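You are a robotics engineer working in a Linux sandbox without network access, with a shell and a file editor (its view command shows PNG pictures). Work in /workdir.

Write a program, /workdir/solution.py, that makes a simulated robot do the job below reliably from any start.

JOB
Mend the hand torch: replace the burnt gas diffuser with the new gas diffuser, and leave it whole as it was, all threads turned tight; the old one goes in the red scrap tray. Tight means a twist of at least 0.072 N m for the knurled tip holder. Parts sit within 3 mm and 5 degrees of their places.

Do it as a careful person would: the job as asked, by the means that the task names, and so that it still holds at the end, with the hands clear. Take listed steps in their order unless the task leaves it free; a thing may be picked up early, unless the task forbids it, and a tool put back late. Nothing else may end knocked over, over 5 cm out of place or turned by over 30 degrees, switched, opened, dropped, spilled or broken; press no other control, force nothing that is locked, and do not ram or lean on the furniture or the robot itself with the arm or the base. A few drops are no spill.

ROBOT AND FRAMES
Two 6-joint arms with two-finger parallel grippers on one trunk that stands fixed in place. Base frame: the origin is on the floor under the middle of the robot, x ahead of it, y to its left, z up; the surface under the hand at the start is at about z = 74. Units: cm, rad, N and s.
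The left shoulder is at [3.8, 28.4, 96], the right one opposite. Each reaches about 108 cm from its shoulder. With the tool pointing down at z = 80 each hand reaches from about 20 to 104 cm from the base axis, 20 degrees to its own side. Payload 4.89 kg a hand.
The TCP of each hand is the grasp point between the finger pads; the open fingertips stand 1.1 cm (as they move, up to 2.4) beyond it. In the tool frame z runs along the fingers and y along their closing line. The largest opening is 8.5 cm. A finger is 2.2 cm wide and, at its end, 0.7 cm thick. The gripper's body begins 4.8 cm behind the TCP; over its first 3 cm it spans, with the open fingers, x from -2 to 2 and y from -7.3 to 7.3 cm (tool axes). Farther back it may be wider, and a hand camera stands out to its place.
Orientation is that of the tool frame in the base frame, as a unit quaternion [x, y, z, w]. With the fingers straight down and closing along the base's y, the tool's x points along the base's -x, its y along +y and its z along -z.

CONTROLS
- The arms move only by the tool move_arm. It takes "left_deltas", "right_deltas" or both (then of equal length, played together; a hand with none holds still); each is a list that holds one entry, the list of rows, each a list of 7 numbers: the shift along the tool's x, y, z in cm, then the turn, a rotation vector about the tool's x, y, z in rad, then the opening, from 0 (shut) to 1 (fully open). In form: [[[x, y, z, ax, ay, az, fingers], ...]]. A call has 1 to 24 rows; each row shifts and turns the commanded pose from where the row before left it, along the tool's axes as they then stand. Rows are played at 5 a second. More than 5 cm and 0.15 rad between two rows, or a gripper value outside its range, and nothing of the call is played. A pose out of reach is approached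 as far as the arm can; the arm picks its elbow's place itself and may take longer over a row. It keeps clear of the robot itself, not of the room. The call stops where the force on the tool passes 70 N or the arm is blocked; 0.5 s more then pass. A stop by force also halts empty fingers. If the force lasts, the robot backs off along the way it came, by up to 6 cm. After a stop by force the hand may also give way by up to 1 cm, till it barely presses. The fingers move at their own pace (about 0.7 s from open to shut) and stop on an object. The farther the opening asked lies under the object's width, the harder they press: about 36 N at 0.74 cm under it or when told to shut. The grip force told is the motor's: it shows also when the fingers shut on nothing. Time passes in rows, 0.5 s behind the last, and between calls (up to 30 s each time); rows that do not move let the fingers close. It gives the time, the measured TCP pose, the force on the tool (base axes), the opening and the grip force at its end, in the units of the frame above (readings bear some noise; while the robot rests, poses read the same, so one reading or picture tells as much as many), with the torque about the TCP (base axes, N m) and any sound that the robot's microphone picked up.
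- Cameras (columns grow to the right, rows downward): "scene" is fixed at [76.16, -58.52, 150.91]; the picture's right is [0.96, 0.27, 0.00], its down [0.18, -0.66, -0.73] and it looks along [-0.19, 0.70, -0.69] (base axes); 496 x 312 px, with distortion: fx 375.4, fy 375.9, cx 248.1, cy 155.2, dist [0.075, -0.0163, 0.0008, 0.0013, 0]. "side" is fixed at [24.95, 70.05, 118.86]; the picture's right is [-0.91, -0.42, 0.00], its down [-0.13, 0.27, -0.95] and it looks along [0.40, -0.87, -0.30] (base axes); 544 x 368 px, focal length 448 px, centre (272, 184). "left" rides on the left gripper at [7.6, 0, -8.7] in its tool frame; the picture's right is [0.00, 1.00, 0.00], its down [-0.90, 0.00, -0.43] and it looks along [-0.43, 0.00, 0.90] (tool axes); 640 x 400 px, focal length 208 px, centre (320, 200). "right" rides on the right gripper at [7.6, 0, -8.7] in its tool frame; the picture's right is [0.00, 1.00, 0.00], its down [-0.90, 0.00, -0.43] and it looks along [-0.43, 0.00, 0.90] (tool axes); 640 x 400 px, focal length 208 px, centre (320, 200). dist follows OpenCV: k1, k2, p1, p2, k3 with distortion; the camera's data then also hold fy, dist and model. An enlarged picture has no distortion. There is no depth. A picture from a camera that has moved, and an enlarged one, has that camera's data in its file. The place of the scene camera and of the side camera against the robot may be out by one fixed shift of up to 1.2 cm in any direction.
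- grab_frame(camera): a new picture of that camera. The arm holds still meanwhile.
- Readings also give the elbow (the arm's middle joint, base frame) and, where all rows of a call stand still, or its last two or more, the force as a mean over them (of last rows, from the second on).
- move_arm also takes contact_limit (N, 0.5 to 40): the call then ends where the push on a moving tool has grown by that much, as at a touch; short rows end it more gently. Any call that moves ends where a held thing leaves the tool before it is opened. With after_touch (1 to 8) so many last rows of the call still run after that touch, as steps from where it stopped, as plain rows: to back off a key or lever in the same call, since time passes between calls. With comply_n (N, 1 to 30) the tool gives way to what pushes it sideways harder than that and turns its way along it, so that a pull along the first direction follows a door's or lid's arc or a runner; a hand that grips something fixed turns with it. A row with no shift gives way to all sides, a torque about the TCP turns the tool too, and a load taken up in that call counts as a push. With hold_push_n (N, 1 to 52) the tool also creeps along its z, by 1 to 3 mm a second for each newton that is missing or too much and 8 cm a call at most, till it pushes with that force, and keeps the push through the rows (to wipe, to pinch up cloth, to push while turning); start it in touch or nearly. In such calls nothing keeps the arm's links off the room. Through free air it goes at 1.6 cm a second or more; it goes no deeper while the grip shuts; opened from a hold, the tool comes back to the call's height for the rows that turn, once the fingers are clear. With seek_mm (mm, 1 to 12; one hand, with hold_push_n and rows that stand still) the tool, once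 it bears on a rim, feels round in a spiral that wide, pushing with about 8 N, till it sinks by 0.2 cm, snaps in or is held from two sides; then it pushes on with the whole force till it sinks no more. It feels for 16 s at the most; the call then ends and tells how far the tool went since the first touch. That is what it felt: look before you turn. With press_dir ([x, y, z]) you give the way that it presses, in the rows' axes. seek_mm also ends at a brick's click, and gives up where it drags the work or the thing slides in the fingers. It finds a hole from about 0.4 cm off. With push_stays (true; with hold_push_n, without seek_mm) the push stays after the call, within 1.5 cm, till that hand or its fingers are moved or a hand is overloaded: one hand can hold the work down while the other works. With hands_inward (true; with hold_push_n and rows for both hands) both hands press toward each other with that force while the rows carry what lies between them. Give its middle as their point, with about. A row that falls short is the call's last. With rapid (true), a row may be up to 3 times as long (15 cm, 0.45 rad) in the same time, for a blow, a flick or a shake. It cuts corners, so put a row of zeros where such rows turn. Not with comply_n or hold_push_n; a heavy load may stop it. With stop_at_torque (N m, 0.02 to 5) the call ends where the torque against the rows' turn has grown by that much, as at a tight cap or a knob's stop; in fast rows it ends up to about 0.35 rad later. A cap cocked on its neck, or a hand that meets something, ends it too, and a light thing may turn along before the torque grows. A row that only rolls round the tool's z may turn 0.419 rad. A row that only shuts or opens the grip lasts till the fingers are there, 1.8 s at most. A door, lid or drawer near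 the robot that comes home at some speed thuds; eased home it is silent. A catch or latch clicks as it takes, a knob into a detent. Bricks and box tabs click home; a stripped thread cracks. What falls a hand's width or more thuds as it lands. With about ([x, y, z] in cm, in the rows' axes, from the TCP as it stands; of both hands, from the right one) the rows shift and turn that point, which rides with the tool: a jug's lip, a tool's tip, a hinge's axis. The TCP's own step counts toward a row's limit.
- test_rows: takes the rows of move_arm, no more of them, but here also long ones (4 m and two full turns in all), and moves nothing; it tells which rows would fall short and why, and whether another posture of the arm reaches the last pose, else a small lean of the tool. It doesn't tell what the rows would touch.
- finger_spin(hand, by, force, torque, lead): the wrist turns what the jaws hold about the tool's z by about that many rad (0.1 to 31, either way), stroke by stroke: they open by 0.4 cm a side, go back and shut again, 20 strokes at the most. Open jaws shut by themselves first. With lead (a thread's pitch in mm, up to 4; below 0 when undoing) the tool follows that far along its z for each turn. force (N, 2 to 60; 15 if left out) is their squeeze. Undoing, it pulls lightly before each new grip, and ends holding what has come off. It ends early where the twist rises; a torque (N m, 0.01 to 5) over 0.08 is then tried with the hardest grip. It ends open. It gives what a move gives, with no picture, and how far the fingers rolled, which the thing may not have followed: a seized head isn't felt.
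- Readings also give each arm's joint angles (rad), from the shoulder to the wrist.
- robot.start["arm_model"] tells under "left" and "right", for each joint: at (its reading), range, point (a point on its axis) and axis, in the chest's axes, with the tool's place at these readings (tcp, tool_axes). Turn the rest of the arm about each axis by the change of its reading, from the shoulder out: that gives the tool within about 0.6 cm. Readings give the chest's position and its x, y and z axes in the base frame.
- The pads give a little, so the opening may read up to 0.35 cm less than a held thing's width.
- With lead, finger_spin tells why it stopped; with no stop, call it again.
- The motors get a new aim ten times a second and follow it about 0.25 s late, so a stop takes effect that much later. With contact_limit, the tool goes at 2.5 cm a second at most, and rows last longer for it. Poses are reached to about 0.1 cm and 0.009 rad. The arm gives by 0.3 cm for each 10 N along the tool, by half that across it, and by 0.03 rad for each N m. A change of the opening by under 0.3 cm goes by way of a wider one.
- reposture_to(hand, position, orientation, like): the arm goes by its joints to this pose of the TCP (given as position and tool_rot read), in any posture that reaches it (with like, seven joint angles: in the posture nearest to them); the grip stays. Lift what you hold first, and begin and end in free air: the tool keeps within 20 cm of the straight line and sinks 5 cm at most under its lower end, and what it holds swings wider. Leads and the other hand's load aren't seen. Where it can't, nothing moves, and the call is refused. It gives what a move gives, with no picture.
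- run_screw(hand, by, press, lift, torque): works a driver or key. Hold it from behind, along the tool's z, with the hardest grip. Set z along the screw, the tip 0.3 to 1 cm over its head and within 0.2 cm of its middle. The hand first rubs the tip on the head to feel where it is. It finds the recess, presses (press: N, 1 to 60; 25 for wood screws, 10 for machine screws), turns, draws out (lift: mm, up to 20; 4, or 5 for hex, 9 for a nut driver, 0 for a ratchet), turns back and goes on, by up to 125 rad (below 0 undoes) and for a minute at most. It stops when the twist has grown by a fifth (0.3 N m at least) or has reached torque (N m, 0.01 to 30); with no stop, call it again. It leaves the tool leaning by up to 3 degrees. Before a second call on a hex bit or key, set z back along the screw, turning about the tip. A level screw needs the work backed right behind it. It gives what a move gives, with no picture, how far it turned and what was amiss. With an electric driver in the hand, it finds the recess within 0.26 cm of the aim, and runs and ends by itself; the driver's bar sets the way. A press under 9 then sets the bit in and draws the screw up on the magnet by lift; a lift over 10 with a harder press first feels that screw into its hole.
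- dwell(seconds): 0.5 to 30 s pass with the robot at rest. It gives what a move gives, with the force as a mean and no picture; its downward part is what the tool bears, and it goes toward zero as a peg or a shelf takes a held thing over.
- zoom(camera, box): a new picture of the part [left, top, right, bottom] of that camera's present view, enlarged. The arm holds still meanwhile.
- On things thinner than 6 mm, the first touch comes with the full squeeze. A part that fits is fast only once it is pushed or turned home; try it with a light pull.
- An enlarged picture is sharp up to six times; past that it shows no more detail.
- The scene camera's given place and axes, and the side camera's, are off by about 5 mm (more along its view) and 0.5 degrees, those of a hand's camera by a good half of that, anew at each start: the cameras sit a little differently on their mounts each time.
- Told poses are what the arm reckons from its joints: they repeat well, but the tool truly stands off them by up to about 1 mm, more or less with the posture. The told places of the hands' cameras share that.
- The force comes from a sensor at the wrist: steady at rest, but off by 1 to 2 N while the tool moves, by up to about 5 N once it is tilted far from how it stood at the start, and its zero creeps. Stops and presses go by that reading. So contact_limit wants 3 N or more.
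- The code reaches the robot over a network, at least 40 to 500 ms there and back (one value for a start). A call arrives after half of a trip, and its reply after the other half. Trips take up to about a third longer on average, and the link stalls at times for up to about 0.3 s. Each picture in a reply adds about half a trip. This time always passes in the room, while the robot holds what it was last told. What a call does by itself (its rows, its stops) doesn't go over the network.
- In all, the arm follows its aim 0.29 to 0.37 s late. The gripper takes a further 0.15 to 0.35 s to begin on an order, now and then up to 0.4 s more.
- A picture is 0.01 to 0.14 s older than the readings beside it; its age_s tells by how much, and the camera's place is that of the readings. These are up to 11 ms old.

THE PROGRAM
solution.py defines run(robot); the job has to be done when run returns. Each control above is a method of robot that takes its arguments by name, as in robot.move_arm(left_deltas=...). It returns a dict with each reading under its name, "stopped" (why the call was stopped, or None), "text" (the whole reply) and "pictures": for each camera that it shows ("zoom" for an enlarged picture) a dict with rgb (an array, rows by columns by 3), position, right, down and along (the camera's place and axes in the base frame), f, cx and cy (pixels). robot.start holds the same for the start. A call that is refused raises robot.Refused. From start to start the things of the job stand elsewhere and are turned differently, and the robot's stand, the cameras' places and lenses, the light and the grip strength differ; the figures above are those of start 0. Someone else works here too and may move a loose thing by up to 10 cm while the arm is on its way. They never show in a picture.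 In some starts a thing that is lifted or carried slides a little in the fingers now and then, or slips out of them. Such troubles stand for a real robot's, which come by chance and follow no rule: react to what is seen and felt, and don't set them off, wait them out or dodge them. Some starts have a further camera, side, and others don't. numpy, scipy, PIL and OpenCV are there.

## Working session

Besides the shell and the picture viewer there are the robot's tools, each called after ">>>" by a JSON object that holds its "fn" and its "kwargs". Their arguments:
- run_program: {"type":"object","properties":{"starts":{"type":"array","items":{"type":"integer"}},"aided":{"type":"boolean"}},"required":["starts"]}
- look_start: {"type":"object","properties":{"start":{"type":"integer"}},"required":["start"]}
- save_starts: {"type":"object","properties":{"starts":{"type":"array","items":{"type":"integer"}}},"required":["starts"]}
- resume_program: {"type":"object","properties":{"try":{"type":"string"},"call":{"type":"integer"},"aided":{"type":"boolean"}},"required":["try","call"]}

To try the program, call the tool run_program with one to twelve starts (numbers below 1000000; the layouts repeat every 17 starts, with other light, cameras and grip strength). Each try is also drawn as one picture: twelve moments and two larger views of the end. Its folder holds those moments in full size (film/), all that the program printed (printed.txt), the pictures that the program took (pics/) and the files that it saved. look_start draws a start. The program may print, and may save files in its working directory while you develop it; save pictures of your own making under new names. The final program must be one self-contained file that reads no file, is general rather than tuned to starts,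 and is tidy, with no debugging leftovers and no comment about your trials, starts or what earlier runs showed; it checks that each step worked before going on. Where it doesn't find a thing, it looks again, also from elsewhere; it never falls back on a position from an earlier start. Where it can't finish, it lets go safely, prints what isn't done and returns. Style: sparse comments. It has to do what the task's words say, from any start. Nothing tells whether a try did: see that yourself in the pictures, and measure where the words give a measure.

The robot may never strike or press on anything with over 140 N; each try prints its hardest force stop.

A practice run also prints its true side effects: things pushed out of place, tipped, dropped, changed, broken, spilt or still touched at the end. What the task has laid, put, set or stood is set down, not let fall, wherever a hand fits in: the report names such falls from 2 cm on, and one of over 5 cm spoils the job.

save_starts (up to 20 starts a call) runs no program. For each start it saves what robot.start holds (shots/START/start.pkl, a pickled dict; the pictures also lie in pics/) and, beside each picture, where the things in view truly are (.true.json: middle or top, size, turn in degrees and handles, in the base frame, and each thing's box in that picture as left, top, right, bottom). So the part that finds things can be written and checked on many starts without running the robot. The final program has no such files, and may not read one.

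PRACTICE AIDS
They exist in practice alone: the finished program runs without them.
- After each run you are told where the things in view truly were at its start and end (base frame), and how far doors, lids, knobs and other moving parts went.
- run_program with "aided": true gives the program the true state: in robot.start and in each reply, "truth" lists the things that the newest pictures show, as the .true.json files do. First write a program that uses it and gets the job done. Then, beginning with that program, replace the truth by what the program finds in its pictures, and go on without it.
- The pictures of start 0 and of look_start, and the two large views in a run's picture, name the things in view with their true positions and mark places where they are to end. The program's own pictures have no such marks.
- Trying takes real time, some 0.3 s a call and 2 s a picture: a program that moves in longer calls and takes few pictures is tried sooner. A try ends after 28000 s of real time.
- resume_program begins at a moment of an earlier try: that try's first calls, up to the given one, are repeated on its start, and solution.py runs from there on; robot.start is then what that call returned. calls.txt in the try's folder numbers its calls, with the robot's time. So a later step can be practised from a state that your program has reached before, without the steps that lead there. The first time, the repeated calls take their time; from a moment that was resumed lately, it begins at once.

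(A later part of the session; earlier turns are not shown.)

>>> {"fn": "run_program", "kwargs": {"starts": [100,101,102,103,104,105,106,107,108,109,110,111], "aided": true}}

```text
start 100: the program ran to its end; ended at 630 s after 200 calls; force stops 0; side effects: none; picture: runs/032_start100/film.png
truly, at the start (base frame, cm): new gas diffuser middle [48.3, -38.0, 75.0], turned 174.0 degrees; gas shroud middle [65.5, -10.0, 89.2], turned -90.0 degrees; red scrap tray top [53.7, 2.0, 74.4], turned -90.0 degrees
truly, at the end (base frame, cm): new gas diffuser middle [65.5, -9.9, 87.8], turned 129.0 degrees; gas shroud middle [65.5, -10.0, 89.2], turned -90.0 degrees; burnt gas diffuser middle [53.5, 2.1, 75.4], turned -90.0 degrees; red scrap tray top [53.7, 2.0, 74.4], turned -90.0 degrees; scrap tray middle [53.7, 2.0, 75.2], turned -90.0 degrees
wist at the wrist rose to the torque asked for [] {'fingers rolled': 7.121, 'strokes': 5}
[540 #154]  release None F [-0.1 -0.1 -0.8]
[550 #161]   confirm tip holder [65.41 -9.96 88.9 ] [np.float64(0.8), np.float64(0.79)]
[550 #161]   confirm tip holder [65.41 -9.96 88.91] [np.float64(0.8), np.float64(0.78)]
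[550 #161]   confirm tip holder [65.4  -9.96 89.37] [np.float64(0.46), np.float64(0.46)]
[550 #161] STEP fit_shroud
[554 #163]   identify gas shroud [ 70.04 -25.96  74.05] 0.87 [ 70.01 -25.84  78.04] [ 0.   -0.01  1.  ]
[559 #165]  triangulate gas shroud 0.86 [ 70.02 -25.85  78.06] [-0. -0.  1.] truth (array([ 70.1, -25.9,  78. ]), 0)
[559 #165] located gas shroud [ 70.02 -25.85  78.06] [0. 0. 1.]
[574 #173]  grip gas shroud True 2.76 27.5 at [ 70.07 -25.8   79.11] -0.0 -0.0 held [0.07 0.01 5.05]
[581 #177]  held gas shroud 0.73 prior 0.39 truth (array([ 65.5, -10. , 101.2]), 0) seen [ 65.44  -9.91 101.23] shift [-0.01  0.05 -0.  ] axis [-0. -0. -1.] was [-0. -0. -1.]
[598 #183]      move_arm {'contact_limit': 5.0} p [65.49 -9.98 91.25] F [-0.7 -0.2 -1.7] M [-0.04  0.01 -0.01] o 2.76 stopped in row 8 (right hand): touch [] {}
[598 #184]  held gas shroud 0.73 prior 0.41 truth (array([ 65.5, -10. ,  90.2]), 0) seen [65.46 -9.92 90.2 ] shift [-0.01  0.05  0.  ] axis [-0. -0. -1.] was [-0. -0. -1.]
[604 #185]      move_arm {'hold_push_n': 10, 'seek_mm': 4} p [ 65.49 -10.02  90.3 ] F [-0.9  0.  -0.1] M [-0.04 -0.03  0.02] o 2.76 stopped in row 2 (right hand): it sank and bears again, or is held from two sides ['heard: snap'] {'the right tool went since the first touch': [-0.05, -0.03, -0.08]}
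[606 #186]      move_arm {'hold_push_n': 20} p [ 65.52 -10.01  89.99] F [-3.  -1.6 15.5] M [-0.04  0.    0.02] o 2.76  [] {}
[606 #186]  release ('gas shroud', array([ 65.53, -10.  ,  84.94]), array([-0.01, -0.  ,  1.  ])) F [-3.  -1.6 15.5]
[616 #193]   confirm gas shroud [65.43 -9.96 85.27] [np.float64(0.87), np.float64(0.75)]
[616 #193]   confirm gas shroud [65.42 -9.95 85.54] [np.float64(0.6), np.float64(0.54)]
[616 #193]   confirm gas shroud [65.42 -9.95 85.81] [np.float64(0.47), np.float64(0.49)]
[616 #193] STEP scrap
[622 #197]   identify burnt gas diffuser [53.38  2.19 74.45] 0.9 [53.39  2.18 75.44] [-0. -0.  1.]
[626 #199]  triangulate burnt gas diffuser 0.89 [53.4   2.19 75.38] [-0. -0.  1.] truth (array([53.5,  2.1, 75.4]), 0)
[626 #199] located burnt gas diffuser [53.4   2.19 75.38] [0. 0. 1.]
The torch is mended.
[626 #199] STEP <lambda>
[630 #200] cpu 45

start 101: the program ran to its end; ended at 597 s after 207 calls; force stops 0; side effects: none; picture: runs/032_start101/film.png
truly, at the start (base frame, cm): new gas diffuser middle [39.4, -14.0, 75.0], turned -146.0 degrees; gas shroud middle [60.5, 0.0, 89.2], turned -90.0 degrees; red scrap tray top [48.7, 12.0, 74.4], turned -90.0 degrees
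truly, at the end (base frame, cm): new gas diffuser middle [60.5, 0.0, 87.8], turned -146.0 degrees; gas shroud middle [60.5, 0.0, 89.2], turned -90.0 degrees; burnt gas diffuser middle [48.5, 12.2, 75.4], turned -90.0 degrees; red scrap tray top [48.7, 12.0, 74.4], turned -90.0 degrees
right hand): touch [] {}
[399 #153]  release ('tip holder', array([60.58,  0.03, 89.57]), array([-0.,  0.,  1.])) F [-0.9 -2.6  0.2]
[409 #161]  grip tip holder True 1.63 31.4 at [60.6   0.02 91.94] -0.0 0.0 held [ 0.01 -0.    2.59]
[474 #162]      finger_spin {'hand': 'right', 'force': 20, 'by': 31, 'lead': 1.25, 'torque': 0.11} p [60.52 -0.   91.61] F [ 0.6  0.1 -0.4] M [-0.02  0.09  0.04] o 2.48  [] {'fingers rolled': 17.802, 'strokes': 7}
[521 #163]      finger_spin {'hand': 'right', 'force': 20, 'by': 31, 'lead': 1.25, 'torque': 0.11} p [60.5  -0.02 91.5 ] F [ 0.6  0.  -0.3] M [-0.02  0.09  0.  ] o 2.48 the twist at the wrist rose to the torque asked for [] {'fingers rolled': 7.557, 'strokes': 5}
[521 #163]  release None F [ 0.6  0.  -0.3]
[530 #170]   confirm tip holder [60.58  0.05 88.87] [np.float64(0.82), np.float64(0.77)]
[530 #170]   confirm tip holder [60.58  0.05 88.88] [np.float64(0.82), np.float64(0.78)]
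[530 #170]   confirm tip holder [60.57  0.04 89.34] [np.float64(0.46), np.float64(0.47)]
[530 #170] STEP fit_shroud
[533 #172]   identify gas shroud [ 64.09 -16.03  74.05] 0.87 [ 64.14 -15.98  78.02] [-0. -0.  1.]
[537 #174]  triangulate gas shroud 0.88 [ 64.14 -15.99  78.04] [-0.  0.  1.] truth (array([ 64.1, -16. ,  78. ]), 0)
[537 #174] located gas shroud [ 64.14 -15.99  78.04] [0. 0. 1.]
[551 #182]  grip gas shroud True 2.77 32.7 at [ 64.1  -15.86  79.15] -0.01 0.0 held [-0.05  0.01  5.11]
[558 #186]  held gas shroud 0.83 prior 0.47 truth (array([ 60.5,   0.1, 101.2]), 0) seen [ 60.54   0.11 101.27] shift [0.04 0.05 0.  ] axis [ 0. -0. -1.] was [ 0. -0. -1.]
[576 #193]      move_arm {'hold_push_n': 20} p [60.56 -0.04 90.36] F [-1.7 -3.5 18.5] M [-0.2   0.14  0.05] o 2.77  ['heard: snap'] {}
[576 #193]  release ('gas shroud', array([60.56, -0.02, 85.25]), array([ 0., -0.,  1.])) F [-1.7 -3.5 18.5]
[585 #200]   confirm gas shroud [60.58  0.04 85.28] [np.float64(0.83), np.float64(0.81)]
[585 #200]   confirm gas shroud [60.58  0.04 85.54] [np.float64(0.55), np.float64(0.57)]
[585 #200]   confirm gas shroud [60.58  0.04 85.72] [np.float64(0.48), np.float64(0.51)]
[585 #200] STEP scrap
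[590 #204]   identify burnt gas diffuser [48.61 12.24 74.45] 0.91 [48.61 12.26 75.44] [-0.01 -0.    1.  ]
[593 #206]  triangulate burnt gas diffuser 0.84 [48.63 12.25 75.45] [-0.01  0.    1.  ] truth (array([48.5, 12.2, 75.4]), 0)
[593 #206] located burnt gas diffuser [48.63 12.25 75.45] [0. 0. 1.]
The torch is mended.
[593 #206] STEP <lambda>
[597 #207] cpu 47

start 102: the program ran to its end; ended at 591 s after 195 calls; force stops 0; side effects: none; picture: runs/032_start102/film.png
truly, at the start (base frame, cm): new gas diffuser middle [63.3, -9.5, 75.0], turned -172.0 degrees; gas shroud middle [65.5, 0.0, 89.2], turned -90.0 degrees; red scrap tray top [53.7, 12.0, 74.4], turned -90.0 degrees; scrap tray middle [53.7, 12.0, 75.2], turned -90.0 degrees
truly, at the end (base frame, cm): new gas diffuser middle [65.5, 0.0, 87.8], turned -127.0 degrees; gas shroud middle [65.5, 0.0, 89.2], turned -90.0 degrees; burnt gas diffuser middle [53.4, 12.2, 75.4], turned -90.0 degrees; red scrap tray top [53.7, 12.0, 74.4], turned -90.0 degrees
5 stopped in row 5 (right hand): touch [] {}
[392 #141]  release ('tip holder', array([65.49, -0.05, 89.43]), array([0., 0., 1.])) F [ 0.3 -2.5  1.3]
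[403 #149]  grip tip holder True 1.65 31.6 at [65.51 -0.04 92.02] -0.0 -0.0 held [ 0.03 -0.01  2.61]
[466 #150]      finger_spin {'hand': 'right', 'force': 20, 'by': 31, 'lead': 1.25, 'torque': 0.11} p [65.58 -0.03 91.71] F [0.2 0.  0.2] M [0.   0.02 0.02] o 2.52  [] {'fingers rolled': 17.977, 'strokes': 7}
[512 #151]      finger_spin {'hand': 'right', 'force': 20, 'by': 31, 'lead': 1.25, 'torque': 0.11} p [65.48 -0.06 91.6 ] F [ 0.3 -0.1  0.5] M [0.   0.04 0.01] o 2.52 the twist at the wrist rose to the torque asked for [] {'fingers rolled': 7.592, 'strokes': 5}
[512 #151]  release None F [ 0.3 -0.1  0.5]
[521 #158]   confirm tip holder [65.48  0.04 88.94] [np.float64(0.78), np.float64(0.78)]
[521 #158]   confirm tip holder [65.48  0.04 88.94] [np.float64(0.78), np.float64(0.78)]
[521 #158]   confirm tip holder [65.47  0.04 89.4 ] [np.float64(0.4), np.float64(0.49)]
[521 #158] STEP fit_shroud
[525 #160]   identify gas shroud [ 70.03 -19.99  74.11] 0.87 [ 70.03 -19.85  78.06] [-0. -0.  1.]
[529 #162]  triangulate gas shroud 0.86 [ 70.03 -19.85  78.07] [-0. -0.  1.] truth (array([ 70. , -19.9,  78. ]), 0)
[529 #162] located gas shroud [ 70.03 -19.85  78.07] [0. 0. 1.]
[543 #170]  grip gas shroud True 2.76 36.1 at [ 70.01 -19.74  79.19] -0.0 0.0 held [-0.03  0.02  5.12]
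[551 #174]  held gas shroud 0.8 prior 0.41 truth (array([ 65.5,   0. , 101.2]), 0) seen [ 65.56   0.07 101.32] shift [-0.07  0.04  0.  ] axis [ 0. -0. -1.] was [ 0. -0. -1.]
[569 #181]      move_arm {'hold_push_n': 20} p [65.44 -0.03 90.42] F [-2.9 -5.  18.7] M [-0.07  0.17  0.03] o 2.76  ['heard: snap'] {}
[569 #181]  release ('gas shroud', array([65.55, -0.01, 85.3 ]), array([-0., -0.,  1.])) F [-2.9 -5.  18.7]
[578 #188]   confirm gas shroud [65.48  0.04 85.33] [np.float64(0.84), np.float64(0.72)]
[578 #188]   confirm gas shroud [65.47  0.05 85.61] [np.float64(0.6), np.float64(0.49)]
[578 #188]   confirm gas shroud [65.47  0.05 85.81] [np.float64(0.5), np.float64(0.46)]
[578 #188] STEP scrap
[583 #192]   identify burnt gas diffuser [53.43 12.27 74.51] 0.9 [53.45 12.3  75.5 ] [-0.   -0.01  1.  ]
[586 #194]  triangulate burnt gas diffuser 0.88 [53.46 12.3  75.5 ] [-0. -0.  1.] truth (array([53.4, 12.2, 75.4]), 0)
[586 #194] located burnt gas diffuser [53.46 12.3  75.5 ] [0. 0. 1.]
The torch is mended.
[586 #194] STEP <lambda>
[590 #195] cpu 43

start 103: the program ran to its end; ended at 749 s after 315 calls; force stops 0; side effects: none; picture: runs/032_start103/film.png
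truly, at the start (base frame, cm): new gas diffuser middle [65.5, -0.9, 75.0], turned 8.0 degrees; gas shroud middle [60.5, -5.0, 89.2], turned -90.0 degrees; red scrap tray top [48.7, 7.0, 74.4], turned -90.0 degrees; leaflet middle [79.8, 0.5, 87.3], turned -92.0 degrees; scrap tray middle [48.7, 7.0, 75.2], turned -90.0 degrees
truly, at the end (base frame, cm): new gas diffuser middle [60.5, -5.1, 87.8], turned 9.0 degrees; gas shroud middle [60.5, -5.0, 89.2], turned -135.0 degrees; burnt gas diffuser middle [48.5, 6.9, 75.4], turned -77.0 degrees; red scrap tray top [48.7, 7.0, 74.4], turned -90.0 degrees
st touch': [0.07, 0.11, -0.43]}
[560 #258]  release ('tip holder', array([60.49, -5.01, 89.21]), array([-0.01,  0.01,  1.  ])) F [-0.4 -1.3  1.4]
[572 #269]  grip tip holder True 1.56 24.6 at [60.42 -5.03 91.98] -0.0 0.01 held [-0.05 -0.02  2.67]
[634 #270]      finger_spin {'hand': 'right', 'force': 20, 'by': 31, 'lead': 1.25, 'torque': 0.11} p [60.44 -5.02 91.74] F [-0.3 -0.4  0.3] M [ 0.06 -0.07  0.01] o 2.49  [] {'fingers rolled': 17.977, 'strokes': 7}
[679 #271]      finger_spin {'hand': 'right', 'force': 20, 'by': 31, 'lead': 1.25, 'torque': 0.11} p [60.47 -5.   91.63] F [-0.4 -0.7  0. ] M [ 0.11 -0.06  0.  ] o 2.4 the twist at the wrist rose to the torque asked for [] {'fingers rolled': 7.156, 'strokes': 5}
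[679 #271]  release None F [-0.4 -0.7  0. ]
[687 #278]   confirm tip holder [60.43 -5.11 88.84] [np.float64(0.8), np.float64(0.78)]
[687 #278]   confirm tip holder [60.43 -5.11 88.84] [np.float64(0.8), np.float64(0.79)]
[687 #278]   confirm tip holder [60.43 -5.11 89.28] [np.float64(0.44), np.float64(0.47)]
[687 #278] STEP fit_shroud
[691 #280]   identify gas shroud [ 62.08 -18.05  74.01] 0.87 [ 62.   -18.17  78.03] [0. 0. 1.]
[695 #282]  triangulate gas shroud 0.82 [ 62.03 -18.16  77.99] [-0.  0.  1.] truth (array([ 62.1, -18. ,  78. ]), 0)
[695 #282] located gas shroud [ 62.03 -18.16  77.99] [0. 0. 1.]
[708 #290]  grip gas shroud True 2.73 34.2 at [ 62.05 -18.19  79.08] 0.79 -0.0 held [-0.    0.01  5.09]
[714 #294]  held gas shroud 0.81 prior 0.38 truth (array([ 60.5,  -5.1, 101.2]), 0) seen [ 60.51  -5.21 101.18] shift [-0.12 -0.08 -0.  ] axis [-0. -0. -1.] was [-0. -0. -1.]
[731 #301]      move_arm {'hold_push_n': 20} p [60.38 -5.02 90.24] F [-5.3  0.8 18.9] M [0.03 0.02 0.14] o 2.73  ['heard: snap'] {}
[731 #301]  release ('gas shroud', array([60.56, -5.  , 85.15]), array([-0.01, -0.  ,  1.  ])) F [-5.3  0.8 18.9]
[738 #308]   confirm gas shroud [60.45 -5.1  85.25] [np.float64(0.79), np.float64(0.85)]
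[738 #308]   confirm gas shroud [60.44 -5.11 85.42] [np.float64(0.54), np.float64(0.6)]
[738 #308]   confirm gas shroud [60.44 -5.11 85.73] [np.float64(0.48), np.float64(0.5)]
[738 #308] STEP scrap
[742 #312]   identify burnt gas diffuser [48.43  6.74 74.41] 0.88 [48.44  6.74 75.39] [-0. -0.  1.]
[745 #314]  triangulate burnt gas diffuser 0.88 [48.45  6.74 75.38] [-0.  0.  1.] truth (array([48.5,  6.9, 75.4]), 0)
[745 #314] located burnt gas diffuser [48.45  6.74 75.38] [0. 0. 1.]
The torch is mended.
[745 #314] STEP <lambda>
[748 #315] cpu 80

start 104: the program ran to its end; ended at 722 s after 242 calls; force stops 0; side effects: none; picture: runs/032_start104/film.png
truly, at the start (base frame, cm): new gas diffuser middle [65.0, -10.9, 75.0], turned -100.0 degrees; gas shroud middle [70.5, -5.0, 89.2], turned -90.0 degrees; red scrap tray top [58.7, 7.0, 74.4], turned -90.0 degrees
truly, at the end (base frame, cm): new gas diffuser middle [70.5, -5.0, 87.8], turned -85.0 degrees; gas shroud middle [70.5, -5.0, 89.2], turned -37.0 degrees; burnt gas diffuser middle [58.5, 6.9, 75.4], turned -55.0 degrees; red scrap tray top [58.7, 7.0, 74.4], turned -90.0 degrees
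wist at the wrist rose to the torque asked for [] {'fingers rolled': 7.173, 'strokes': 5}
[632 #197]  release None F [-0.4  0.  -0.7]
[642 #204]   confirm tip holder [70.41 -5.12 88.86] [np.float64(0.79), np.float64(0.79)]
[642 #204]   confirm tip holder [70.41 -5.12 88.86] [np.float64(0.78), np.float64(0.79)]
[642 #204]   confirm tip holder [70.41 -5.12 89.29] [np.float64(0.4), np.float64(0.46)]
[642 #204] STEP fit_shroud
[646 #206]   identify gas shroud [ 72.01 -25.97  74.03] 0.87 [ 72.05 -26.05  78.03] [ 0. -0.  1.]
[650 #208]  triangulate gas shroud 0.78 [ 72.05 -26.06  78.01] [ 0. -0.  1.] truth (array([ 72.1, -26. ,  78. ]), 0)
[650 #208] located gas shroud [ 72.05 -26.06  78.01] [0. 0. 1.]
[665 #216]  grip gas shroud True 2.68 37.9 at [ 71.96 -26.07  79.14] 0.0 0.01 held [-0.12  0.02  5.13]
[673 #220]  held gas shroud 0.73 prior 0.27 truth (array([ 70.5,  -5.1, 101.3]), 0) seen [ 70.51  -5.16 101.27] shift [-0.05 -0.08 -0.  ] axis [ 0.01 -0.   -1.  ] was [ 0.01 -0.   -1.  ]
[688 #225]      move_arm {'contact_limit': 5.0} p [70.3  -5.23 93.93] F [-0.2  0.2  0.8] M [-0.03 -0.05  0.02] o 2.68 stopped in row 22 (right hand): touch [] {}
[688 #226]  held gas shroud 0.73 prior 0.25 truth (array([70.4, -5.2, 92.8]), 0) seen [70.4  -5.31 92.8 ] shift [ 0.04 -0.07  0.  ] axis [ 0.01 -0.   -1.  ] was [ 0.01 -0.   -1.  ]
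[696 #227]      move_arm {'hold_push_n': 10, 'seek_mm': 4} p [70.35 -5.04 90.34] F [0.6 0.5 1.6] M [-0.1   0.06  0.01] o 2.65 stopped in row 2 (right hand): it sank and bears again, or is held from two sides ['heard: snap'] {'the right tool went since the first touch': [0.07, 0.2, -3.58]}
[698 #228]      move_arm {'hold_push_n': 20} p [70.35 -5.04 90.34] F [-3.2 -1.3 20.3] M [-0.18  0.28 -0.02] o 2.65  [] {}
[698 #228]  release ('gas shroud', array([70.44, -5.02, 85.21]), array([ 0., -0.,  1.])) F [-3.2 -1.3 20.3]
[708 #235]   confirm gas shroud [70.45 -5.13 85.22] [np.float64(0.85), np.float64(0.87)]
[708 #235]   confirm gas shroud [70.44 -5.13 85.5 ] [np.float64(0.53), np.float64(0.55)]
[708 #235]   confirm gas shroud [70.44 -5.13 85.67] [np.float64(0.46), np.float64(0.49)]
[708 #235] STEP scrap
[714 #239]   identify burnt gas diffuser [58.4   6.84 74.43] 0.89 [58.39  6.83 75.45] [-0.  0.  1.]
[717 #241]  triangulate burnt gas diffuser 0.88 [58.39  6.83 75.46] [-0.  0.  1.] truth (array([58.5,  6.9, 75.4]), 0)
[717 #241] located burnt gas diffuser [58.39  6.83 75.46] [0. 0. 1.]
The torch is mended.
[717 #241] STEP <lambda>
[722 #242] cpu 61

start 105: the program ran to its end; ended at 855 s after 325 calls; force stops 0; side effects: none; picture: runs/032_start105/film.png
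truly, at the start (base frame, cm): new gas diffuser middle [71.6, -10.8, 74.9], turned -179.0 degrees; gas shroud middle [70.5, -5.0, 89.2], turned -90.0 degrees; red scrap tray top [58.7, 7.0, 74.4], turned -90.0 degrees
truly, at the end (base frame, cm): new gas diffuser middle [70.5, -5.0, 87.8], turned 113.0 degrees; gas shroud middle [70.5, -5.0, 89.2], turned -136.0 degrees; burnt gas diffuser middle [58.6, 7.0, 75.4], turned -112.0 degrees; red scrap tray top [58.7, 7.0, 74.4], turned -90.0 degrees
ht hand): touch [] {}
[652 #268]  release ('tip holder', array([70.59, -5.01, 89.38]), array([-0.  , -0.01,  1.  ])) F [ 0.  -0.9  1.4]
[666 #279]  grip tip holder True 1.57 23.8 at [70.65 -5.02 91.98] 0.0 -0.0 held [ 0.06 -0.01  2.62]
[729 #280]      finger_spin {'hand': 'right', 'force': 20, 'by': 31, 'lead': 1.25, 'torque': 0.11} p [70.5  -5.02 91.67] F [ 0.2  0.3 -0.6] M [-0.04  0.02 -0.01] o 2.48  [] {'fingers rolled': 17.977, 'strokes': 7}
[774 #281]      finger_spin {'hand': 'right', 'force': 20, 'by': 31, 'lead': 1.25, 'torque': 0.11} p [70.48 -5.03 91.39] F [ 0.7  0.  -0.8] M [0.   0.11 0.  ] o 2.42 the twist at the wrist rose to the torque asked for [] {'fingers rolled': 7.156, 'strokes': 5}
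[774 #281]  release None F [ 0.7  0.  -0.8]
[784 #288]   confirm tip holder [70.57 -5.09 88.9 ] [np.float64(0.76), np.float64(0.78)]
[784 #288]   confirm tip holder [70.58 -5.09 88.9 ] [np.float64(0.76), np.float64(0.77)]
[784 #288]   confirm tip holder [70.58 -5.1  89.32] [np.float64(0.48), np.float64(0.47)]
[784 #288] STEP fit_shroud
[788 #290]   identify gas shroud [ 72.02 -22.06  74.06] 0.89 [ 72.03 -22.04  78.04] [-0. -0.  1.]
[793 #292]  triangulate gas shroud 0.89 [ 72.04 -22.04  77.99] [-0. -0.  1.] truth (array([ 71.9, -22. ,  78. ]), 0)
[793 #292] located gas shroud [ 72.04 -22.04  77.99] [0. 0. 1.]
[807 #300]  grip gas shroud True 2.73 34.8 at [ 72.11 -22.1   79.02] 0.78 0.0 held [-0.02 -0.02  5.03]
[815 #304]  held gas shroud 0.7 prior 0.32 truth (array([ 70.5,  -5.1, 101.3]), 0) seen [ 70.66  -5.12 101.26] shift [-0.08 -0.07 -0.  ] axis [ 0.  0. -1.] was [ 0.  0. -1.]
[833 #311]      move_arm {'hold_push_n': 20} p [70.55 -5.02 90.21] F [-1.9 -0.1 19.7] M [ 0.03 -0.01  0.12] o 2.73  ['heard: snap'] {}
[833 #311]  release ('gas shroud', array([70.66, -5.04, 85.18]), array([-0.01,  0.  ,  1.  ])) F [-1.9 -0.1 19.7]
[842 #318]   confirm gas shroud [70.61 -5.05 85.25] [np.float64(0.83), np.float64(0.82)]
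[842 #318]   confirm gas shroud [70.61 -5.04 85.52] [np.float64(0.55), np.float64(0.52)]
[842 #318]   confirm gas shroud [70.61 -5.04 85.68] [np.float64(0.48), np.float64(0.46)]
[842 #318] STEP scrap
[848 #322]   identify burnt gas diffuser [58.73  6.98 74.46] 0.91 [58.69  6.97 75.46] [-0.01 -0.    1.  ]
[850 #324]  triangulate burnt gas diffuser 0.9 [58.72  6.97 75.36] [-0.  0.  1.] truth (array([58.6,  7. , 75.4]), 0)
[850 #324] located burnt gas diffuser [58.72  6.97 75.36] [0. 0. 1.]
The torch is mended.
[850 #324] STEP <lambda>
[855 #325] cpu 81

start 106: the program ran to its end; ended at 642 s after 218 calls; force stops 0; side effects: none; picture: runs/032_start106/film.png
truly, at the start (base frame, cm): new gas diffuser middle [57.5, -6.1, 75.0], turned -170.0 degrees; gas shroud middle [60.5, 0.0, 89.2], turned -90.0 degrees; red scrap tray top [41.5, -12.7, 74.4], turned 91.0 degrees; scrap tray middle [41.5, -12.7, 75.2], turned 91.0 degrees
truly, at the end (base frame, cm): new gas diffuser middle [60.5, -0.1, 87.8], turned -96.0 degrees; gas shroud middle [60.5, 0.0, 89.2], turned -72.0 degrees; burnt gas diffuser middle [41.3, -12.8, 75.4], turned -89.0 degrees; red scrap tray top [41.5, -12.7, 74.4], turned 91.0 degrees; scrap tray middle [41.5, -12.7, 75.2], turned 91.0 degrees

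[522 #156]   confirm tip holder [60.37 -0.07 89.35] [np.float64(0.36), np.float64(0.5)]
[522 #156] STEP fit_shroud
[526 #158]   identify gas shroud [ 62.07 -15.99  74.01] 0.89 [ 62.07 -16.07  77.96] [-0.  0.  1.]
[531 #160]  triangulate gas shroud 0.87 [ 62.07 -16.07  77.99] [-0.  0.  1.] truth (array([ 62.2, -16. ,  78. ]), 0)
[531 #160] located gas shroud [ 62.07 -16.07  77.99] [0. 0. 1.]
[545 #168]  grip gas shroud True 2.73 42.4 at [ 62.   -15.97  79.05] -0.79 -0.01 held [-0.08  0.01  5.06]
[548 #169]      move_arm {} p [ 62.01 -16.05  85.09] F [-0.2  0.3 -0.1] M [-0.03 -0.03 -0.02] o 1.95 stopped in row 6 (right hand): the held thing left the tool [] {}
Trouble: the gas shroud slipped out of the fingers.
[566 #177]  grip gas shroud False 1.95 1.9 at [60.38 -0.08 90.46] -0.01 -0.01 held 
[571 #181]   look {'cradle': (60.4, -0.1, 91), 'tray': (41.2, -12.8, 92), 'peg plate': (49.8, -9.2, 90), 'leaflet': (73.2, -17.4, 15)}
[571 #182]   identify gas shroud [ 62.   -16.25  74.01] 0.89 [ 61.89 -16.31  77.93] [0. 0. 1.]
[578 #184]   identify gas shroud [ 61.89 -16.31  74.01] 0.86 [ 61.86 -16.28  77.96] [-0.  0.  1.]
[583 #186]  triangulate gas shroud 0.85 [ 61.85 -16.27  77.94] [ 0. -0.  1.] truth (array([ 62. , -16.2,  78. ]), 0)
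[583 #186] located gas shroud [ 61.85 -16.27  77.94] [0. 0. 1.]
[596 #193]  grip gas shroud True 2.65 33.9 at [ 61.88 -16.3   78.97] 0.0 0.01 held [-0.    0.02  5.03]
[603 #197]  held gas shroud 0.88 prior 0.3 truth (array([60.4, -0.1, 99.2]), 1) seen [60.35 -0.11 99.1 ] shift [-0.02 -0.06  2.08] axis [ 0. -0. -1.] was [ 0.01 -0.01 -1.  ]
[621 #204]      move_arm {'hold_push_n': 20} p [60.44 -0.02 92.24] F [-1.   0.1 18.3] M [-0.04  0.01  0.  ] o 2.6  ['heard: snap'] {}
[621 #204]  release ('gas shroud', array([60.48, -0.01, 85.13]), array([-0.01, -0.  ,  1.  ])) F [-1.   0.1 18.3]
[630 #211]   confirm gas shroud [60.36 -0.08 85.2 ] [np.float64(0.78), np.float64(0.78)]
[630 #211]   confirm gas shroud [60.35 -0.08 85.49] [np.float64(0.51), np.float64(0.51)]
[630 #211]   confirm gas shroud [60.36 -0.08 85.7 ] [np.float64(0.43), np.float64(0.44)]
[630 #211] STEP scrap
[636 #215]   identify burnt gas diffuser [ 41.15 -12.86  74.41] 0.91 [ 41.15 -12.86  75.37] [-0.01  0.    1.  ]
[638 #217]  triangulate burnt gas diffuser 0.88 [ 41.16 -12.85  75.38] [-0. -0.  1.] truth (array([ 41.3, -12.8,  75.4]), 0)
[638 #217] located burnt gas diffuser [ 41.16 -12.85  75.38] [0. 0. 1.]
The torch is mended.
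[638 #217] STEP <lambda>
[642 #218] cpu 53

start 107: the program ran to its end; ended at 617 s after 203 calls; force stops 0; side effects: none; picture: runs/032_start107/film.png
truly, at the start (base frame, cm): new gas diffuser middle [67.6, -15.2, 75.0], turned -165.0 degrees; gas shroud middle [65.5, -5.0, 89.2], turned -90.0 degrees; red scrap tray top [53.7, 7.0, 74.4], turned -90.0 degrees
truly, at the end (base frame, cm): new gas diffuser middle [65.4, -5.0, 87.8], turned -120.0 degrees; gas shroud middle [65.5, -5.0, 89.2], turned -135.0 degrees; burnt gas diffuser middle [53.7, 7.0, 75.4], turned -90.0 degrees; red scrap tray top [53.7, 7.0, 74.4], turned -90.0 degrees
ped in row 5 (right hand): touch [] {}
[409 #146]  release ('tip holder', array([65.45, -5.01, 89.31]), array([-0., -0.,  1.])) F [-0.6  0.2  0.7]
[424 #157]  grip tip holder True 1.65 22.7 at [65.53 -5.02 92.02] 0.0 -0.01 held [0.09 0.   2.68]
[489 #158]      finger_spin {'hand': 'right', 'force': 20, 'by': 31, 'lead': 1.25, 'torque': 0.11} p [65.49 -5.   91.62] F [0.3 0.1 0.4] M [-0.01  0.03  0.  ] o 2.52  [] {'fingers rolled': 17.977, 'strokes': 7}
[536 #159]      finger_spin {'hand': 'right', 'force': 20, 'by': 31, 'lead': 1.25, 'torque': 0.11} p [65.53 -4.97 91.58] F [-0.1  0.4  0.2] M [-0.06 -0.03  0.  ] o 2.52 the twist at the wrist rose to the torque asked for [] {'fingers rolled': 7.278, 'strokes': 5}
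[536 #159]  release None F [-0.1  0.4  0.2]
[546 #166]   confirm tip holder [65.44 -4.97 88.85] [np.float64(0.76), np.float64(0.79)]
[546 #166]   confirm tip holder [65.44 -4.97 88.86] [np.float64(0.77), np.float64(0.79)]
[546 #166]   confirm tip holder [65.45 -4.99 89.4 ] [np.float64(0.47), np.float64(0.39)]
[546 #166] STEP fit_shroud
[550 #168]   identify gas shroud [ 64.01 -32.01  74.04] 0.87 [ 63.97 -31.92  78.01] [ 0.   -0.01  1.  ]
[555 #170]  triangulate gas shroud 0.82 [ 64.   -31.97  77.94] [-0. -0.  1.] truth (array([ 64., -32.,  78.]), 0)
[555 #170] located gas shroud [ 64.   -31.97  77.94] [0. 0. 1.]
[568 #178]  grip gas shroud True 2.73 20.6 at [ 64.03 -31.98  79.02] 0.79 -0.0 held [0.01 0.02 5.08]
[576 #182]  held gas shroud 0.83 prior 0.51 truth (array([ 65.5,  -5. , 101.3]), 0) seen [ 65.48  -4.94 101.23] shift [-0.04  0.04 -0.  ] axis [-0. -0. -1.] was [-0. -0. -1.]
[595 #189]      move_arm {'hold_push_n': 20} p [65.51 -5.   90.21] F [-2.1 -4.1 18.1] M [-0.06 -0.01  0.08] o 2.73  ['heard: snap'] {}
[595 #189]  release ('gas shroud', array([65.54, -4.98, 85.13]), array([ 0., -0.,  1.])) F [-2.1 -4.1 18.1]
[604 #196]   confirm gas shroud [65.43 -4.97 85.27] [np.float64(0.79), np.float64(0.78)]
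[604 #196]   confirm gas shroud [65.43 -4.96 85.54] [np.float64(0.52), np.float64(0.49)]
[604 #196]   confirm gas shroud [65.43 -4.96 85.71] [np.float64(0.45), np.float64(0.45)]
[604 #196] STEP scrap
[609 #200]   identify burnt gas diffuser [53.6   7.03 74.44] 0.88 [53.63  7.03 75.41] [-0. -0.  1.]
[612 #202]  triangulate burnt gas diffuser 0.88 [53.64  7.03 75.38] [-0.  0.  1.] truth (array([53.7,  7. , 75.4]), 0)
[612 #202] located burnt gas diffuser [53.64  7.03 75.38] [0. 0. 1.]
The torch is mended.
[612 #202] STEP <lambda>
[616 #203] cpu 43

start 108: the program ran to its end; ended at 621 s after 199 calls; force stops 0; side effects: none; picture: runs/032_start108/film.png
truly, at the start (base frame, cm): new gas diffuser middle [78.8, -1.4, 75.0], turned 164.0 degrees; gas shroud middle [70.5, -5.0, 89.2], turned -90.0 degrees; red scrap tray top [58.7, 7.0, 74.4], turned -90.0 degrees
truly, at the end (base frame, cm): new gas diffuser middle [70.5, -5.1, 87.8], turned 28.0 degrees; gas shroud middle [70.5, -5.0, 89.2], turned -90.0 degrees; burnt gas diffuser middle [58.5, 7.0, 75.4], turned -90.0 degrees; red scrap tray top [58.7, 7.0, 74.4], turned -90.0 degrees
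and): touch [] {}
[418 #146]  release ('tip holder', array([70.53, -5.04, 89.51]), array([0.  , 0.01, 1.  ])) F [ 0.3 -0.4  0.1]
[428 #153]  grip tip holder True 1.63 26.6 at [70.49 -5.01 92.01] -0.0 0.0 held [-0.06 -0.    2.58]
[492 #154]      finger_spin {'hand': 'right', 'force': 20, 'by': 31, 'lead': 1.25, 'torque': 0.11} p [70.5  -4.95 91.74] F [ 0.1 -0.2  0.1] M [ 0.03  0.   -0.01] o 2.53  [] {'fingers rolled': 17.977, 'strokes': 7}
[538 #155]      finger_spin {'hand': 'right', 'force': 20, 'by': 31, 'lead': 1.25, 'torque': 0.11} p [70.44 -5.01 91.69] F [0.4 0.1 0.1] M [ 0.    0.06 -0.02] o 2.53 the twist at the wrist rose to the torque asked for [] {'fingers rolled': 7.557, 'strokes': 5}
[538 #155]  release None F [0.4 0.1 0.1]
[548 #162]   confirm tip holder [70.58 -4.99 88.89] [np.float64(0.8), np.float64(0.81)]
[548 #162]   confirm tip holder [70.58 -4.99 88.89] [np.float64(0.8), np.float64(0.81)]
[548 #162]   confirm tip holder [70.56 -4.99 89.37] [np.float64(0.37), np.float64(0.4)]
[548 #162] STEP fit_shroud
[552 #164]   identify gas shroud [ 74.05 -20.02  74.13] 0.88 [ 74.04 -20.03  78.08] [-0.  0.  1.]
[556 #166]  triangulate gas shroud 0.85 [ 74.05 -20.03  78.08] [-0.  0.  1.] truth (array([ 73.9, -20. ,  78. ]), 0)
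[556 #166] located gas shroud [ 74.05 -20.03  78.08] [0. 0. 1.]
[571 #174]  grip gas shroud True 2.75 25.3 at [ 73.94 -20.09  79.1 ] 0.0 0.0 held [-0.11  0.02  5.02]
[578 #178]  held gas shroud 0.78 prior 0.74 truth (array([ 70.5,  -5. , 101.3]), 0) seen [ 70.56  -4.98 101.38] shift [ 0.03 -0.   -0.  ] axis [ 0.   -0.01 -1.  ] was [ 0.   -0.01 -1.  ]
[598 #185]      move_arm {'hold_push_n': 20} p [70.54 -5.01 89.92] F [-3.  -1.6 13.8] M [-0.05 -0.02 -0.01] o 2.75  ['heard: snap'] {}
[598 #185]  release ('gas shroud', array([70.65, -4.96, 84.9 ]), array([-0.01, -0.01,  1.  ])) F [-3.  -1.6 13.8]
[608 #192]   confirm gas shroud [70.59 -5.02 85.28] [np.float64(0.85), np.float64(0.83)]
[608 #192]   confirm gas shroud [70.59 -5.02 85.57] [np.float64(0.57), np.float64(0.57)]
[608 #192]   confirm gas shroud [70.59 -5.01 85.78] [np.float64(0.47), np.float64(0.49)]
[608 #192] STEP scrap
[613 #196]   identify burnt gas diffuser [58.6   7.   74.53] 0.91 [58.6   7.03 75.5 ] [-0.01 -0.    1.  ]
[616 #198]  triangulate burnt gas diffuser 0.89 [58.59  7.02 75.54] [-0.  0.  1.] truth (array([58.5,  7. , 75.4]), 0)
[616 #198] located burnt gas diffuser [58.59  7.02 75.54] [0. 0. 1.]
The torch is mended.
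[616 #198] STEP <lambda>
[621 #199] cpu 44

start 109: the program ran to its end; ended at 651 s after 230 calls; force stops 0; side effects: none; picture: runs/032_start109/film.png
truly, at the start (base frame, cm): new gas diffuser middle [63.9, -13.6, 75.8], turned 28.0 degrees; gas shroud middle [75.5, 0.0, 89.2], turned -90.0 degrees; red scrap tray top [63.7, 12.0, 74.4], turned -90.0 degrees; scrap tray middle [63.7, 12.0, 75.2], turned -90.0 degrees
truly, at the end (base frame, cm): new gas diffuser middle [75.5, -0.1, 87.8], turned 42.0 degrees; gas shroud middle [75.5, 0.0, 89.2], turned 26.0 degrees; burnt gas diffuser middle [63.5, 12.0, 75.4], turned -89.0 degrees; red scrap tray top [63.7, 12.0, 74.4], turned -90.0 degrees
), np.float64(0.8)]
[528 #163]   confirm tip holder [75.46  0.03 89.29] [np.float64(0.46), np.float64(0.47)]
[528 #163] STEP fit_shroud
[532 #165]   identify gas shroud [75.98 -9.97 74.04] 0.88 [75.89 -9.87 78.  ] [-0. -0.  1.]
[536 #167]  triangulate gas shroud 0.85 [75.89 -9.88 78.02] [-0.   -0.01  1.  ] truth (array([ 75.9, -10. ,  78. ]), 0)
[536 #167] located gas shroud [75.89 -9.88 78.02] [0. 0. 1.]
[550 #175]  grip gas shroud True 2.69 29.9 at [75.84 -9.83 79.05] -0.79 0.01 held [-0.12  0.02  5.03]
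[555 #177]      move_arm {} p [ 75.89  -8.27 103.44] F [-0.8  0.7  0. ] M [-0.1  -0.08 -0.01] o 2.22 stopped in row 10 (right hand): the held thing left the tool ['heard: thud'] {}
Trouble: the gas shroud slipped out of the fingers.
[576 #190]  grip gas shroud False 1.95 2.1 at [75.47 -0.05 90.46] -0.0 0.01 held 
[581 #194]   look {'cradle': (75.5, 0.0, 90), 'tray': (63.6, 12.2, 270), 'peg plate': (64.8, -8.8, 90), 'leaflet': (82.8, -1.6, 360)}
[581 #195]   identify gas shroud [75.75 -9.75 74.04] 0.89 [75.93 -9.96 78.02] [-0.  0.  1.]
[588 #197]   identify gas shroud [75.93 -9.96 74.04] 0.89 [ 75.91 -10.02  78.05] [-0. -0.  1.]
[592 #199]  triangulate gas shroud 0.86 [ 75.95 -10.03  77.98] [-0. -0.  1.] truth (array([ 76. , -10.1,  78. ]), 0)
[592 #199] located gas shroud [ 75.95 -10.03  77.98] [0. 0. 1.]
[604 #205]  grip gas shroud True 2.77 32.7 at [ 75.94 -10.06  79.08] -0.79 -0.0 held [0.03 0.01 5.1 ]
[611 #209]  held gas shroud 0.84 prior 0.68 truth (array([ 75.6,   0. , 101.3]), 0) seen [ 75.56   0.04 101.24] shift [-0.06  0.   -0.  ] axis [-0. -0. -1.] was [-0. -0. -1.]
[629 #216]      move_arm {'hold_push_n': 20} p [75.45  0.   90.31] F [-3.7 -1.9 19.2] M [-0.03  0.05 -0.03] o 2.73  ['heard: snap'] {}
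[629 #216]  release ('gas shroud', array([75.53,  0.  , 85.21]), array([-0.01, -0.  ,  1.  ])) F [-3.7 -1.9 19.2]
[638 #223]   confirm gas shroud [75.43  0.05 85.29] [np.float64(0.82), np.float64(0.71)]
[638 #223]   confirm gas shroud [75.42  0.06 85.56] [np.float64(0.54), np.float64(0.48)]
[638 #223]   confirm gas shroud [75.42  0.06 85.67] [np.float64(0.49), np.float64(0.45)]
[638 #223] STEP scrap
[643 #227]   identify burnt gas diffuser [63.44 12.03 74.44] 0.9 [63.43 12.02 75.42] [-0. -0.  1.]
[646 #229]  triangulate burnt gas diffuser 0.86 [63.46 12.01 75.38] [-0.01  0.    1.  ] truth (array([63.5, 12. , 75.4]), 0)
[646 #229] located burnt gas diffuser [63.46 12.01 75.38] [0. 0. 1.]
The torch is mended.
[646 #229] STEP <lambda>
[650 #230] cpu 52

start 110: the program ran to its end; ended at 717 s after 249 calls; force stops 0; side effects: none; picture: runs/032_start110/film.png
truly, at the start (base frame, cm): new gas diffuser middle [80.6, -13.4, 75.0], turned -159.0 degrees; gas shroud middle [70.5, 0.0, 89.2], turned -90.0 degrees; red scrap tray top [58.7, 12.0, 74.4], turned -90.0 degrees; scrap tray middle [58.7, 12.0, 75.2], turned -90.0 degrees
truly, at the end (base frame, cm): new gas diffuser middle [70.5, 0.0, 87.8], turned -158.0 degrees; gas shroud middle [70.5, 0.0, 89.2], turned -25.0 degrees; burnt gas diffuser middle [58.5, 11.9, 75.4], turned -107.0 degrees; red scrap tray top [58.7, 12.0, 74.4], turned -90.0 degrees
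  identify gas shroud [ 70.1  -10.3   74.03] 0.86 [ 70.15 -10.32  75.34] [-0.62  0.79  0.  ]
[615 #201]  triangulate gas shroud 0.79 [ 70.15 -10.31  75.36] [-0.62  0.79  0.01] truth (array([ 70.1, -10.3,  75.4]), 89)
[615 #201] located gas shroud [ 70.15 -10.31  75.36] [-0.62  0.79  0.01]
[626 #205]  grip gas shroud True 2.76 32.4 at [ 71.06 -11.45  76.7 ] -0.91 -0.62 held [-1.26  0.01  2.61]
[628 #207]   look {'cradle': (70.6, 0.0, 90), 'tray': (58.6, 12.0, 89), 'peg plate': (60.0, -9.0, 90), 'leaflet': (85.6, -1.8, 359)}
[628 #207]  lower at [ 70.   -26.    74.03] 2.8
[639 #210]  held gas shroud 0.88 prior 0.5 truth (array([ 70. , -26. ,  82.8]), 0) seen [ 70.11 -26.05  82.87] shift [ 0.09 -0.   -0.  ] axis [ 0.81  0.01 -0.59] was [ 0.81 -0.   -0.59]
[646 #212]      move_arm {'contact_limit': 5.0} p [ 68.73 -25.52  76.52] F [ 1.2 -0.3 -0.7] M [ 0.   -0.01  0.07] o 2.76 stopped in row 8 (right hand): touch [] {}
[646 #212]  release ('gas shroud', array([ 70.09, -25.97,  74.05]), array([-0.01, -0.  ,  1.  ])) F [ 1.2 -0.3 -0.7]
[652 #216]   identify gas shroud [ 70.05 -25.98  74.03] 0.87 [ 70.08 -25.92  78.03] [ 0.   -0.01  1.  ]
[656 #218]  triangulate gas shroud 0.88 [ 70.11 -25.95  78.09] [-0. -0.  1.] truth (array([ 70., -26.,  78.]), 0)
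[656 #218] located gas shroud [ 70.11 -25.95  78.09] [0. 0. 1.]
[667 #224]  grip gas shroud True 2.76 26.0 at [ 70.12 -25.96  79.23] 1.57 -0.01 held [0.04 0.01 5.14]
[676 #228]  held gas shroud 0.88 prior 0.5 truth (array([ 70.5,   0. , 101.1]), 0) seen [ 70.59   0.09 101.18] shift [-0.04  0.04  0.05] axis [-0.   -0.01 -1.  ] was [-0.01 -0.   -1.  ]
[695 #235]      move_arm {'hold_push_n': 20} p [70.52 -0.02 90.44] F [-3.7 -2.5 19.9] M [-0.05  0.12  0.07] o 2.73  ['heard: snap'] {}
[695 #235]  release ('gas shroud', array([70.56,  0.02, 85.25]), array([ 0.  , -0.01,  1.  ])) F [-3.7 -2.5 19.9]
[704 #242]   confirm gas shroud [70.52 -0.01 85.3 ] [np.float64(0.76), np.float64(0.78)]
[704 #242]   confirm gas shroud [70.51 -0.01 85.55] [np.float64(0.57), np.float64(0.57)]
[704 #242]   confirm gas shroud [70.51 -0.01 85.8 ] [np.float64(0.49), np.float64(0.51)]
[704 #242] STEP scrap
[710 #246]   identify burnt gas diffuser [58.6  11.98 74.43] 0.91 [58.55 12.01 75.43] [-0. -0.  1.]
[712 #248]  triangulate burnt gas diffuser 0.9 [58.55 12.01 75.41] [0. 0. 1.] truth (array([58.5, 11.9, 75.4]), 0)
[712 #248] located burnt gas diffuser [58.55 12.01 75.41] [0. 0. 1.]
The torch is mended.
[712 #248] STEP <lambda>
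[717 #249] cpu 61

start 111: the program ran to its end; ended at 855 s after 346 calls; force stops 0; side effects: none; picture: runs/032_start111/film.png
truly, at the start (base frame, cm): new gas diffuser middle [48.1, -23.1, 75.0], turned 2.0 degrees; gas shroud middle [60.5, 0.0, 89.2], turned -90.0 degrees; red scrap tray top [48.7, 12.0, 74.4], turned -90.0 degrees; scrap tray middle [48.7, 12.0, 75.2], turned -90.0 degrees; leaflet middle [79.1, -16.7, 87.3], turned -94.0 degrees
truly, at the end (base frame, cm): new gas diffuser middle [60.5, -0.1, 87.8], turned 2.0 degrees; gas shroud middle [60.5, 0.0, 89.2], turned -44.0 degrees; burnt gas diffuser middle [48.5, 12.0, 75.4], turned -90.0 degrees; red scrap tray top [48.7, 12.0, 74.4], turned -90.0 degrees; leaflet middle [79.1, -16.7, 87.3], turned -94.0 degrees
opped in row 5 (right hand): touch [] {}
[658 #291]  release ('tip holder', array([60.47, -0.12, 89.28]), array([-0.  , -0.01,  1.  ])) F [ 0.7 -0.3  0.8]
[671 #302]  grip tip holder True 1.56 26.0 at [60.35 -0.13 91.99] 0.0 -0.0 held [-0.08 -0.01  2.68]
[735 #303]      finger_spin {'hand': 'right', 'force': 20, 'by': 31, 'lead': 1.25, 'torque': 0.11} p [60.54 -0.11 91.57] F [ 0.2 -0.6  0.1] M [0.08 0.01 0.01] o 2.48  [] {'fingers rolled': 17.802, 'strokes': 7}
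[781 #304]      finger_spin {'hand': 'right', 'force': 20, 'by': 31, 'lead': 1.25, 'torque': 0.11} p [60.52 -0.13 91.39] F [ 0.4 -0.5  0.3] M [0.07 0.03 0.  ] o 2.41 the twist at the wrist rose to the torque asked for [] {'fingers rolled': 7.121, 'strokes': 5}
[781 #304]  release None F [ 0.4 -0.5  0.3]
[790 #311]   confirm tip holder [60.44 -0.18 88.8 ] [np.float64(0.75), np.float64(0.76)]
[790 #311]   confirm tip holder [60.45 -0.18 88.83] [np.float64(0.78), np.float64(0.71)]
[790 #311]   confirm tip holder [60.45 -0.19 89.31] [np.float64(0.43), np.float64(0.5)]
[790 #311] STEP fit_shroud
[794 #313]   identify gas shroud [ 62.01 -11.96  74.01] 0.89 [ 61.95 -11.97  78.  ] [-0. -0.  1.]
[798 #315]  triangulate gas shroud 0.89 [ 61.97 -11.98  77.96] [-0. -0.  1.] truth (array([ 62. , -11.8,  78. ]), 0)
[798 #315] located gas shroud [ 61.97 -11.98  77.96] [0. 0. 1.]
[809 #321]  grip gas shroud True 2.72 36.4 at [ 61.99 -11.98  79.03] -0.78 -0.0 held [0.04 0.   5.07]
[816 #325]  held gas shroud 0.73 prior 0.4 truth (array([ 60.4,  -0.2, 101.2]), 1) seen [ 60.36  -0.33 101.21] shift [ 0.09 -0.05  0.  ] axis [-0. -0. -1.] was [-0. -0. -1.]
[834 #332]      move_arm {'hold_push_n': 20} p [60.55 -0.14 90.23] F [-4.6 -0.3 16.8] M [-0.02  0.15 -0.05] o 2.72  ['heard: snap'] {}
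[834 #332]  release ('gas shroud', array([60.44, -0.13, 85.16]), array([ 0., -0.,  1.])) F [-4.6 -0.3 16.8]
[842 #339]   confirm gas shroud [60.45 -0.16 85.18] [np.float64(0.87), np.float64(0.9)]
[842 #339]   confirm gas shroud [60.44 -0.16 85.44] [np.float64(0.58), np.float64(0.58)]
[842 #339]   confirm gas shroud [60.44 -0.16 85.73] [np.float64(0.47), np.float64(0.48)]
[842 #339] STEP scrap
[847 #343]   identify burnt gas diffuser [48.51 11.9  74.41] 0.9 [48.48 11.9  75.39] [-0. -0.  1.]
[850 #345]  triangulate burnt gas diffuser 0.9 [48.5  11.9  75.33] [-0.  0.  1.] truth (array([48.5, 12. , 75.4]), 0)
[850 #345] located burnt gas diffuser [48.5  11.9  75.33] [0. 0. 1.]
The torch is mended.
[850 #345] STEP <lambda>
[854 #346] cpu 74
```

```bash
cd /workdir; for s in 100 101 102 103 104 105 106 107 108 109 110 111; do echo "== $s"; grep -B1 "Trouble\|NUDGE" runs/032_start$s/printed.txt | cut -c1-210; done
```

```text
== 100
== 101
== 102
== 103
[350 #137]      move_arm {} p [ 63.99 -30.11  98.81] F [-0.3 -0.6 -0.5] M [ 0.1  -0.04 -0.01] o 0.79 stopped in row 7 (right hand): the held thing left the tool ['heard: thud'] {}
Trouble: the tip holder slipped out of the fingers.
--
[433 #186]      move_arm {'contact_limit': 5.0} p [ 53.9  -34.04  79.06] F [-2.5  0.6 -0.4] M [-0.03 -0.24  0.05] o 0.0 stopped in row 13 (right hand): touch [] {}
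Trouble: the tip holder slipped out of the fingers.
== 104
[92 #43]      move_arm {} p [ 73.97 -19.98 102.91] F [-0.8  0.   1.6] M [ 0.03 -0.06 -0.01] o 1.93 stopped in row 12 (right hand): the held thing left the tool ['heard: thud, thud'] {}
Trouble: the gas shroud slipped out of the fingers.
--
[383 #123] located new gas diffuser [ 64.89 -11.01  75.01] [0. 0. 1.]
Trouble: the new gas diffuser is no longer where it was.
== 105
[355 #115]      move_arm {} p [ 66.1  -11.54  85.96] F [-0.9 -0.6 -0.3] M [ 0.08 -0.11 -0.04] o 1.08 stopped in row 7 (right hand): the held thing left the tool [] {}
Trouble: the new gas diffuser slipped out of the fingers.
--
[582 #229]      move_arm {} p [ 68.16 -16.01  82.68] F [-0.2  0.1 -0.2] M [-0.02 -0.02  0.  ] o 0.73 stopped in row 6 (right hand): the held thing left the tool [] {}
Trouble: the tip holder slipped out of the fingers.
== 106
[548 #169]      move_arm {} p [ 62.01 -16.05  85.09] F [-0.2  0.3 -0.1] M [-0.03 -0.03 -0.02] o 1.95 stopped in row 6 (right hand): the held thing left the tool [] {}
Trouble: the gas shroud slipped out of the fingers.
== 107
== 108
== 109
[555 #177]      move_arm {} p [ 75.89  -8.27 103.44] F [-0.8  0.7  0. ] M [-0.1  -0.08 -0.01] o 2.22 stopped in row 10 (right hand): the held thing left the tool ['heard: thud'] {}
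Trouble: the gas shroud slipped out of the fingers.
== 110
[579 #182]      move_arm {} p [ 70.98  -4.18 103.37] F [ 0.2 -0.9  0.5] M [0.1  0.03 0.01] o 1.92 stopped in row 13 (right hand): the held thing left the tool ['heard: thud'] {}
Trouble: the gas shroud slipped out of the fingers.
== 111
[81 #44]      move_arm {} p [ 60.39  -0.14 100.32] F [0.3 0.4 0.1] M [-0.05  0.02  0.01] o 2.21 stopped in row 6 (right hand): the held thing left the tool [] {}
Trouble: the gas shroud slipped out of the fingers.
--
[400 #152]  grip tip holder True 1.56 25.9 at [71.89 14.04 76.78] -0.79 0.0 held [-0.01 -0.    2.74]
Trouble: the tip holder slipped out of the fingers.
--
[460 #182]      move_arm {} p [ 59.31 -27.94  87.29] F [ 0.7  0.1 -1.4] M [-0.02  0.19  0.01] o 0.71 stopped in row 19 (right hand): the held thing left the tool ['heard: thud'] {}
Trouble: the tip holder slipped out of the fingers.
--
[546 #228]      move_arm {} p [ 54.11 -27.42  82.73] F [ 0.3 -0.5  2.1] M [0.21 0.06 0.04] o 0.0 stopped in row 6 (right hand): the held thing left the tool [] {}
Trouble: the tip holder slipped out of the fingers.
--
[597 #255]      move_arm {} p [ 60.    -2.44 102.48] F [ 0.2 -0.2  0.2] M [ 0.07  0.01 -0.01] o 0.85 stopped in row 17 (right hand): the held thing left the tool ['heard: thud'] {}
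Trouble: the tip holder slipped out of the fingers.
```

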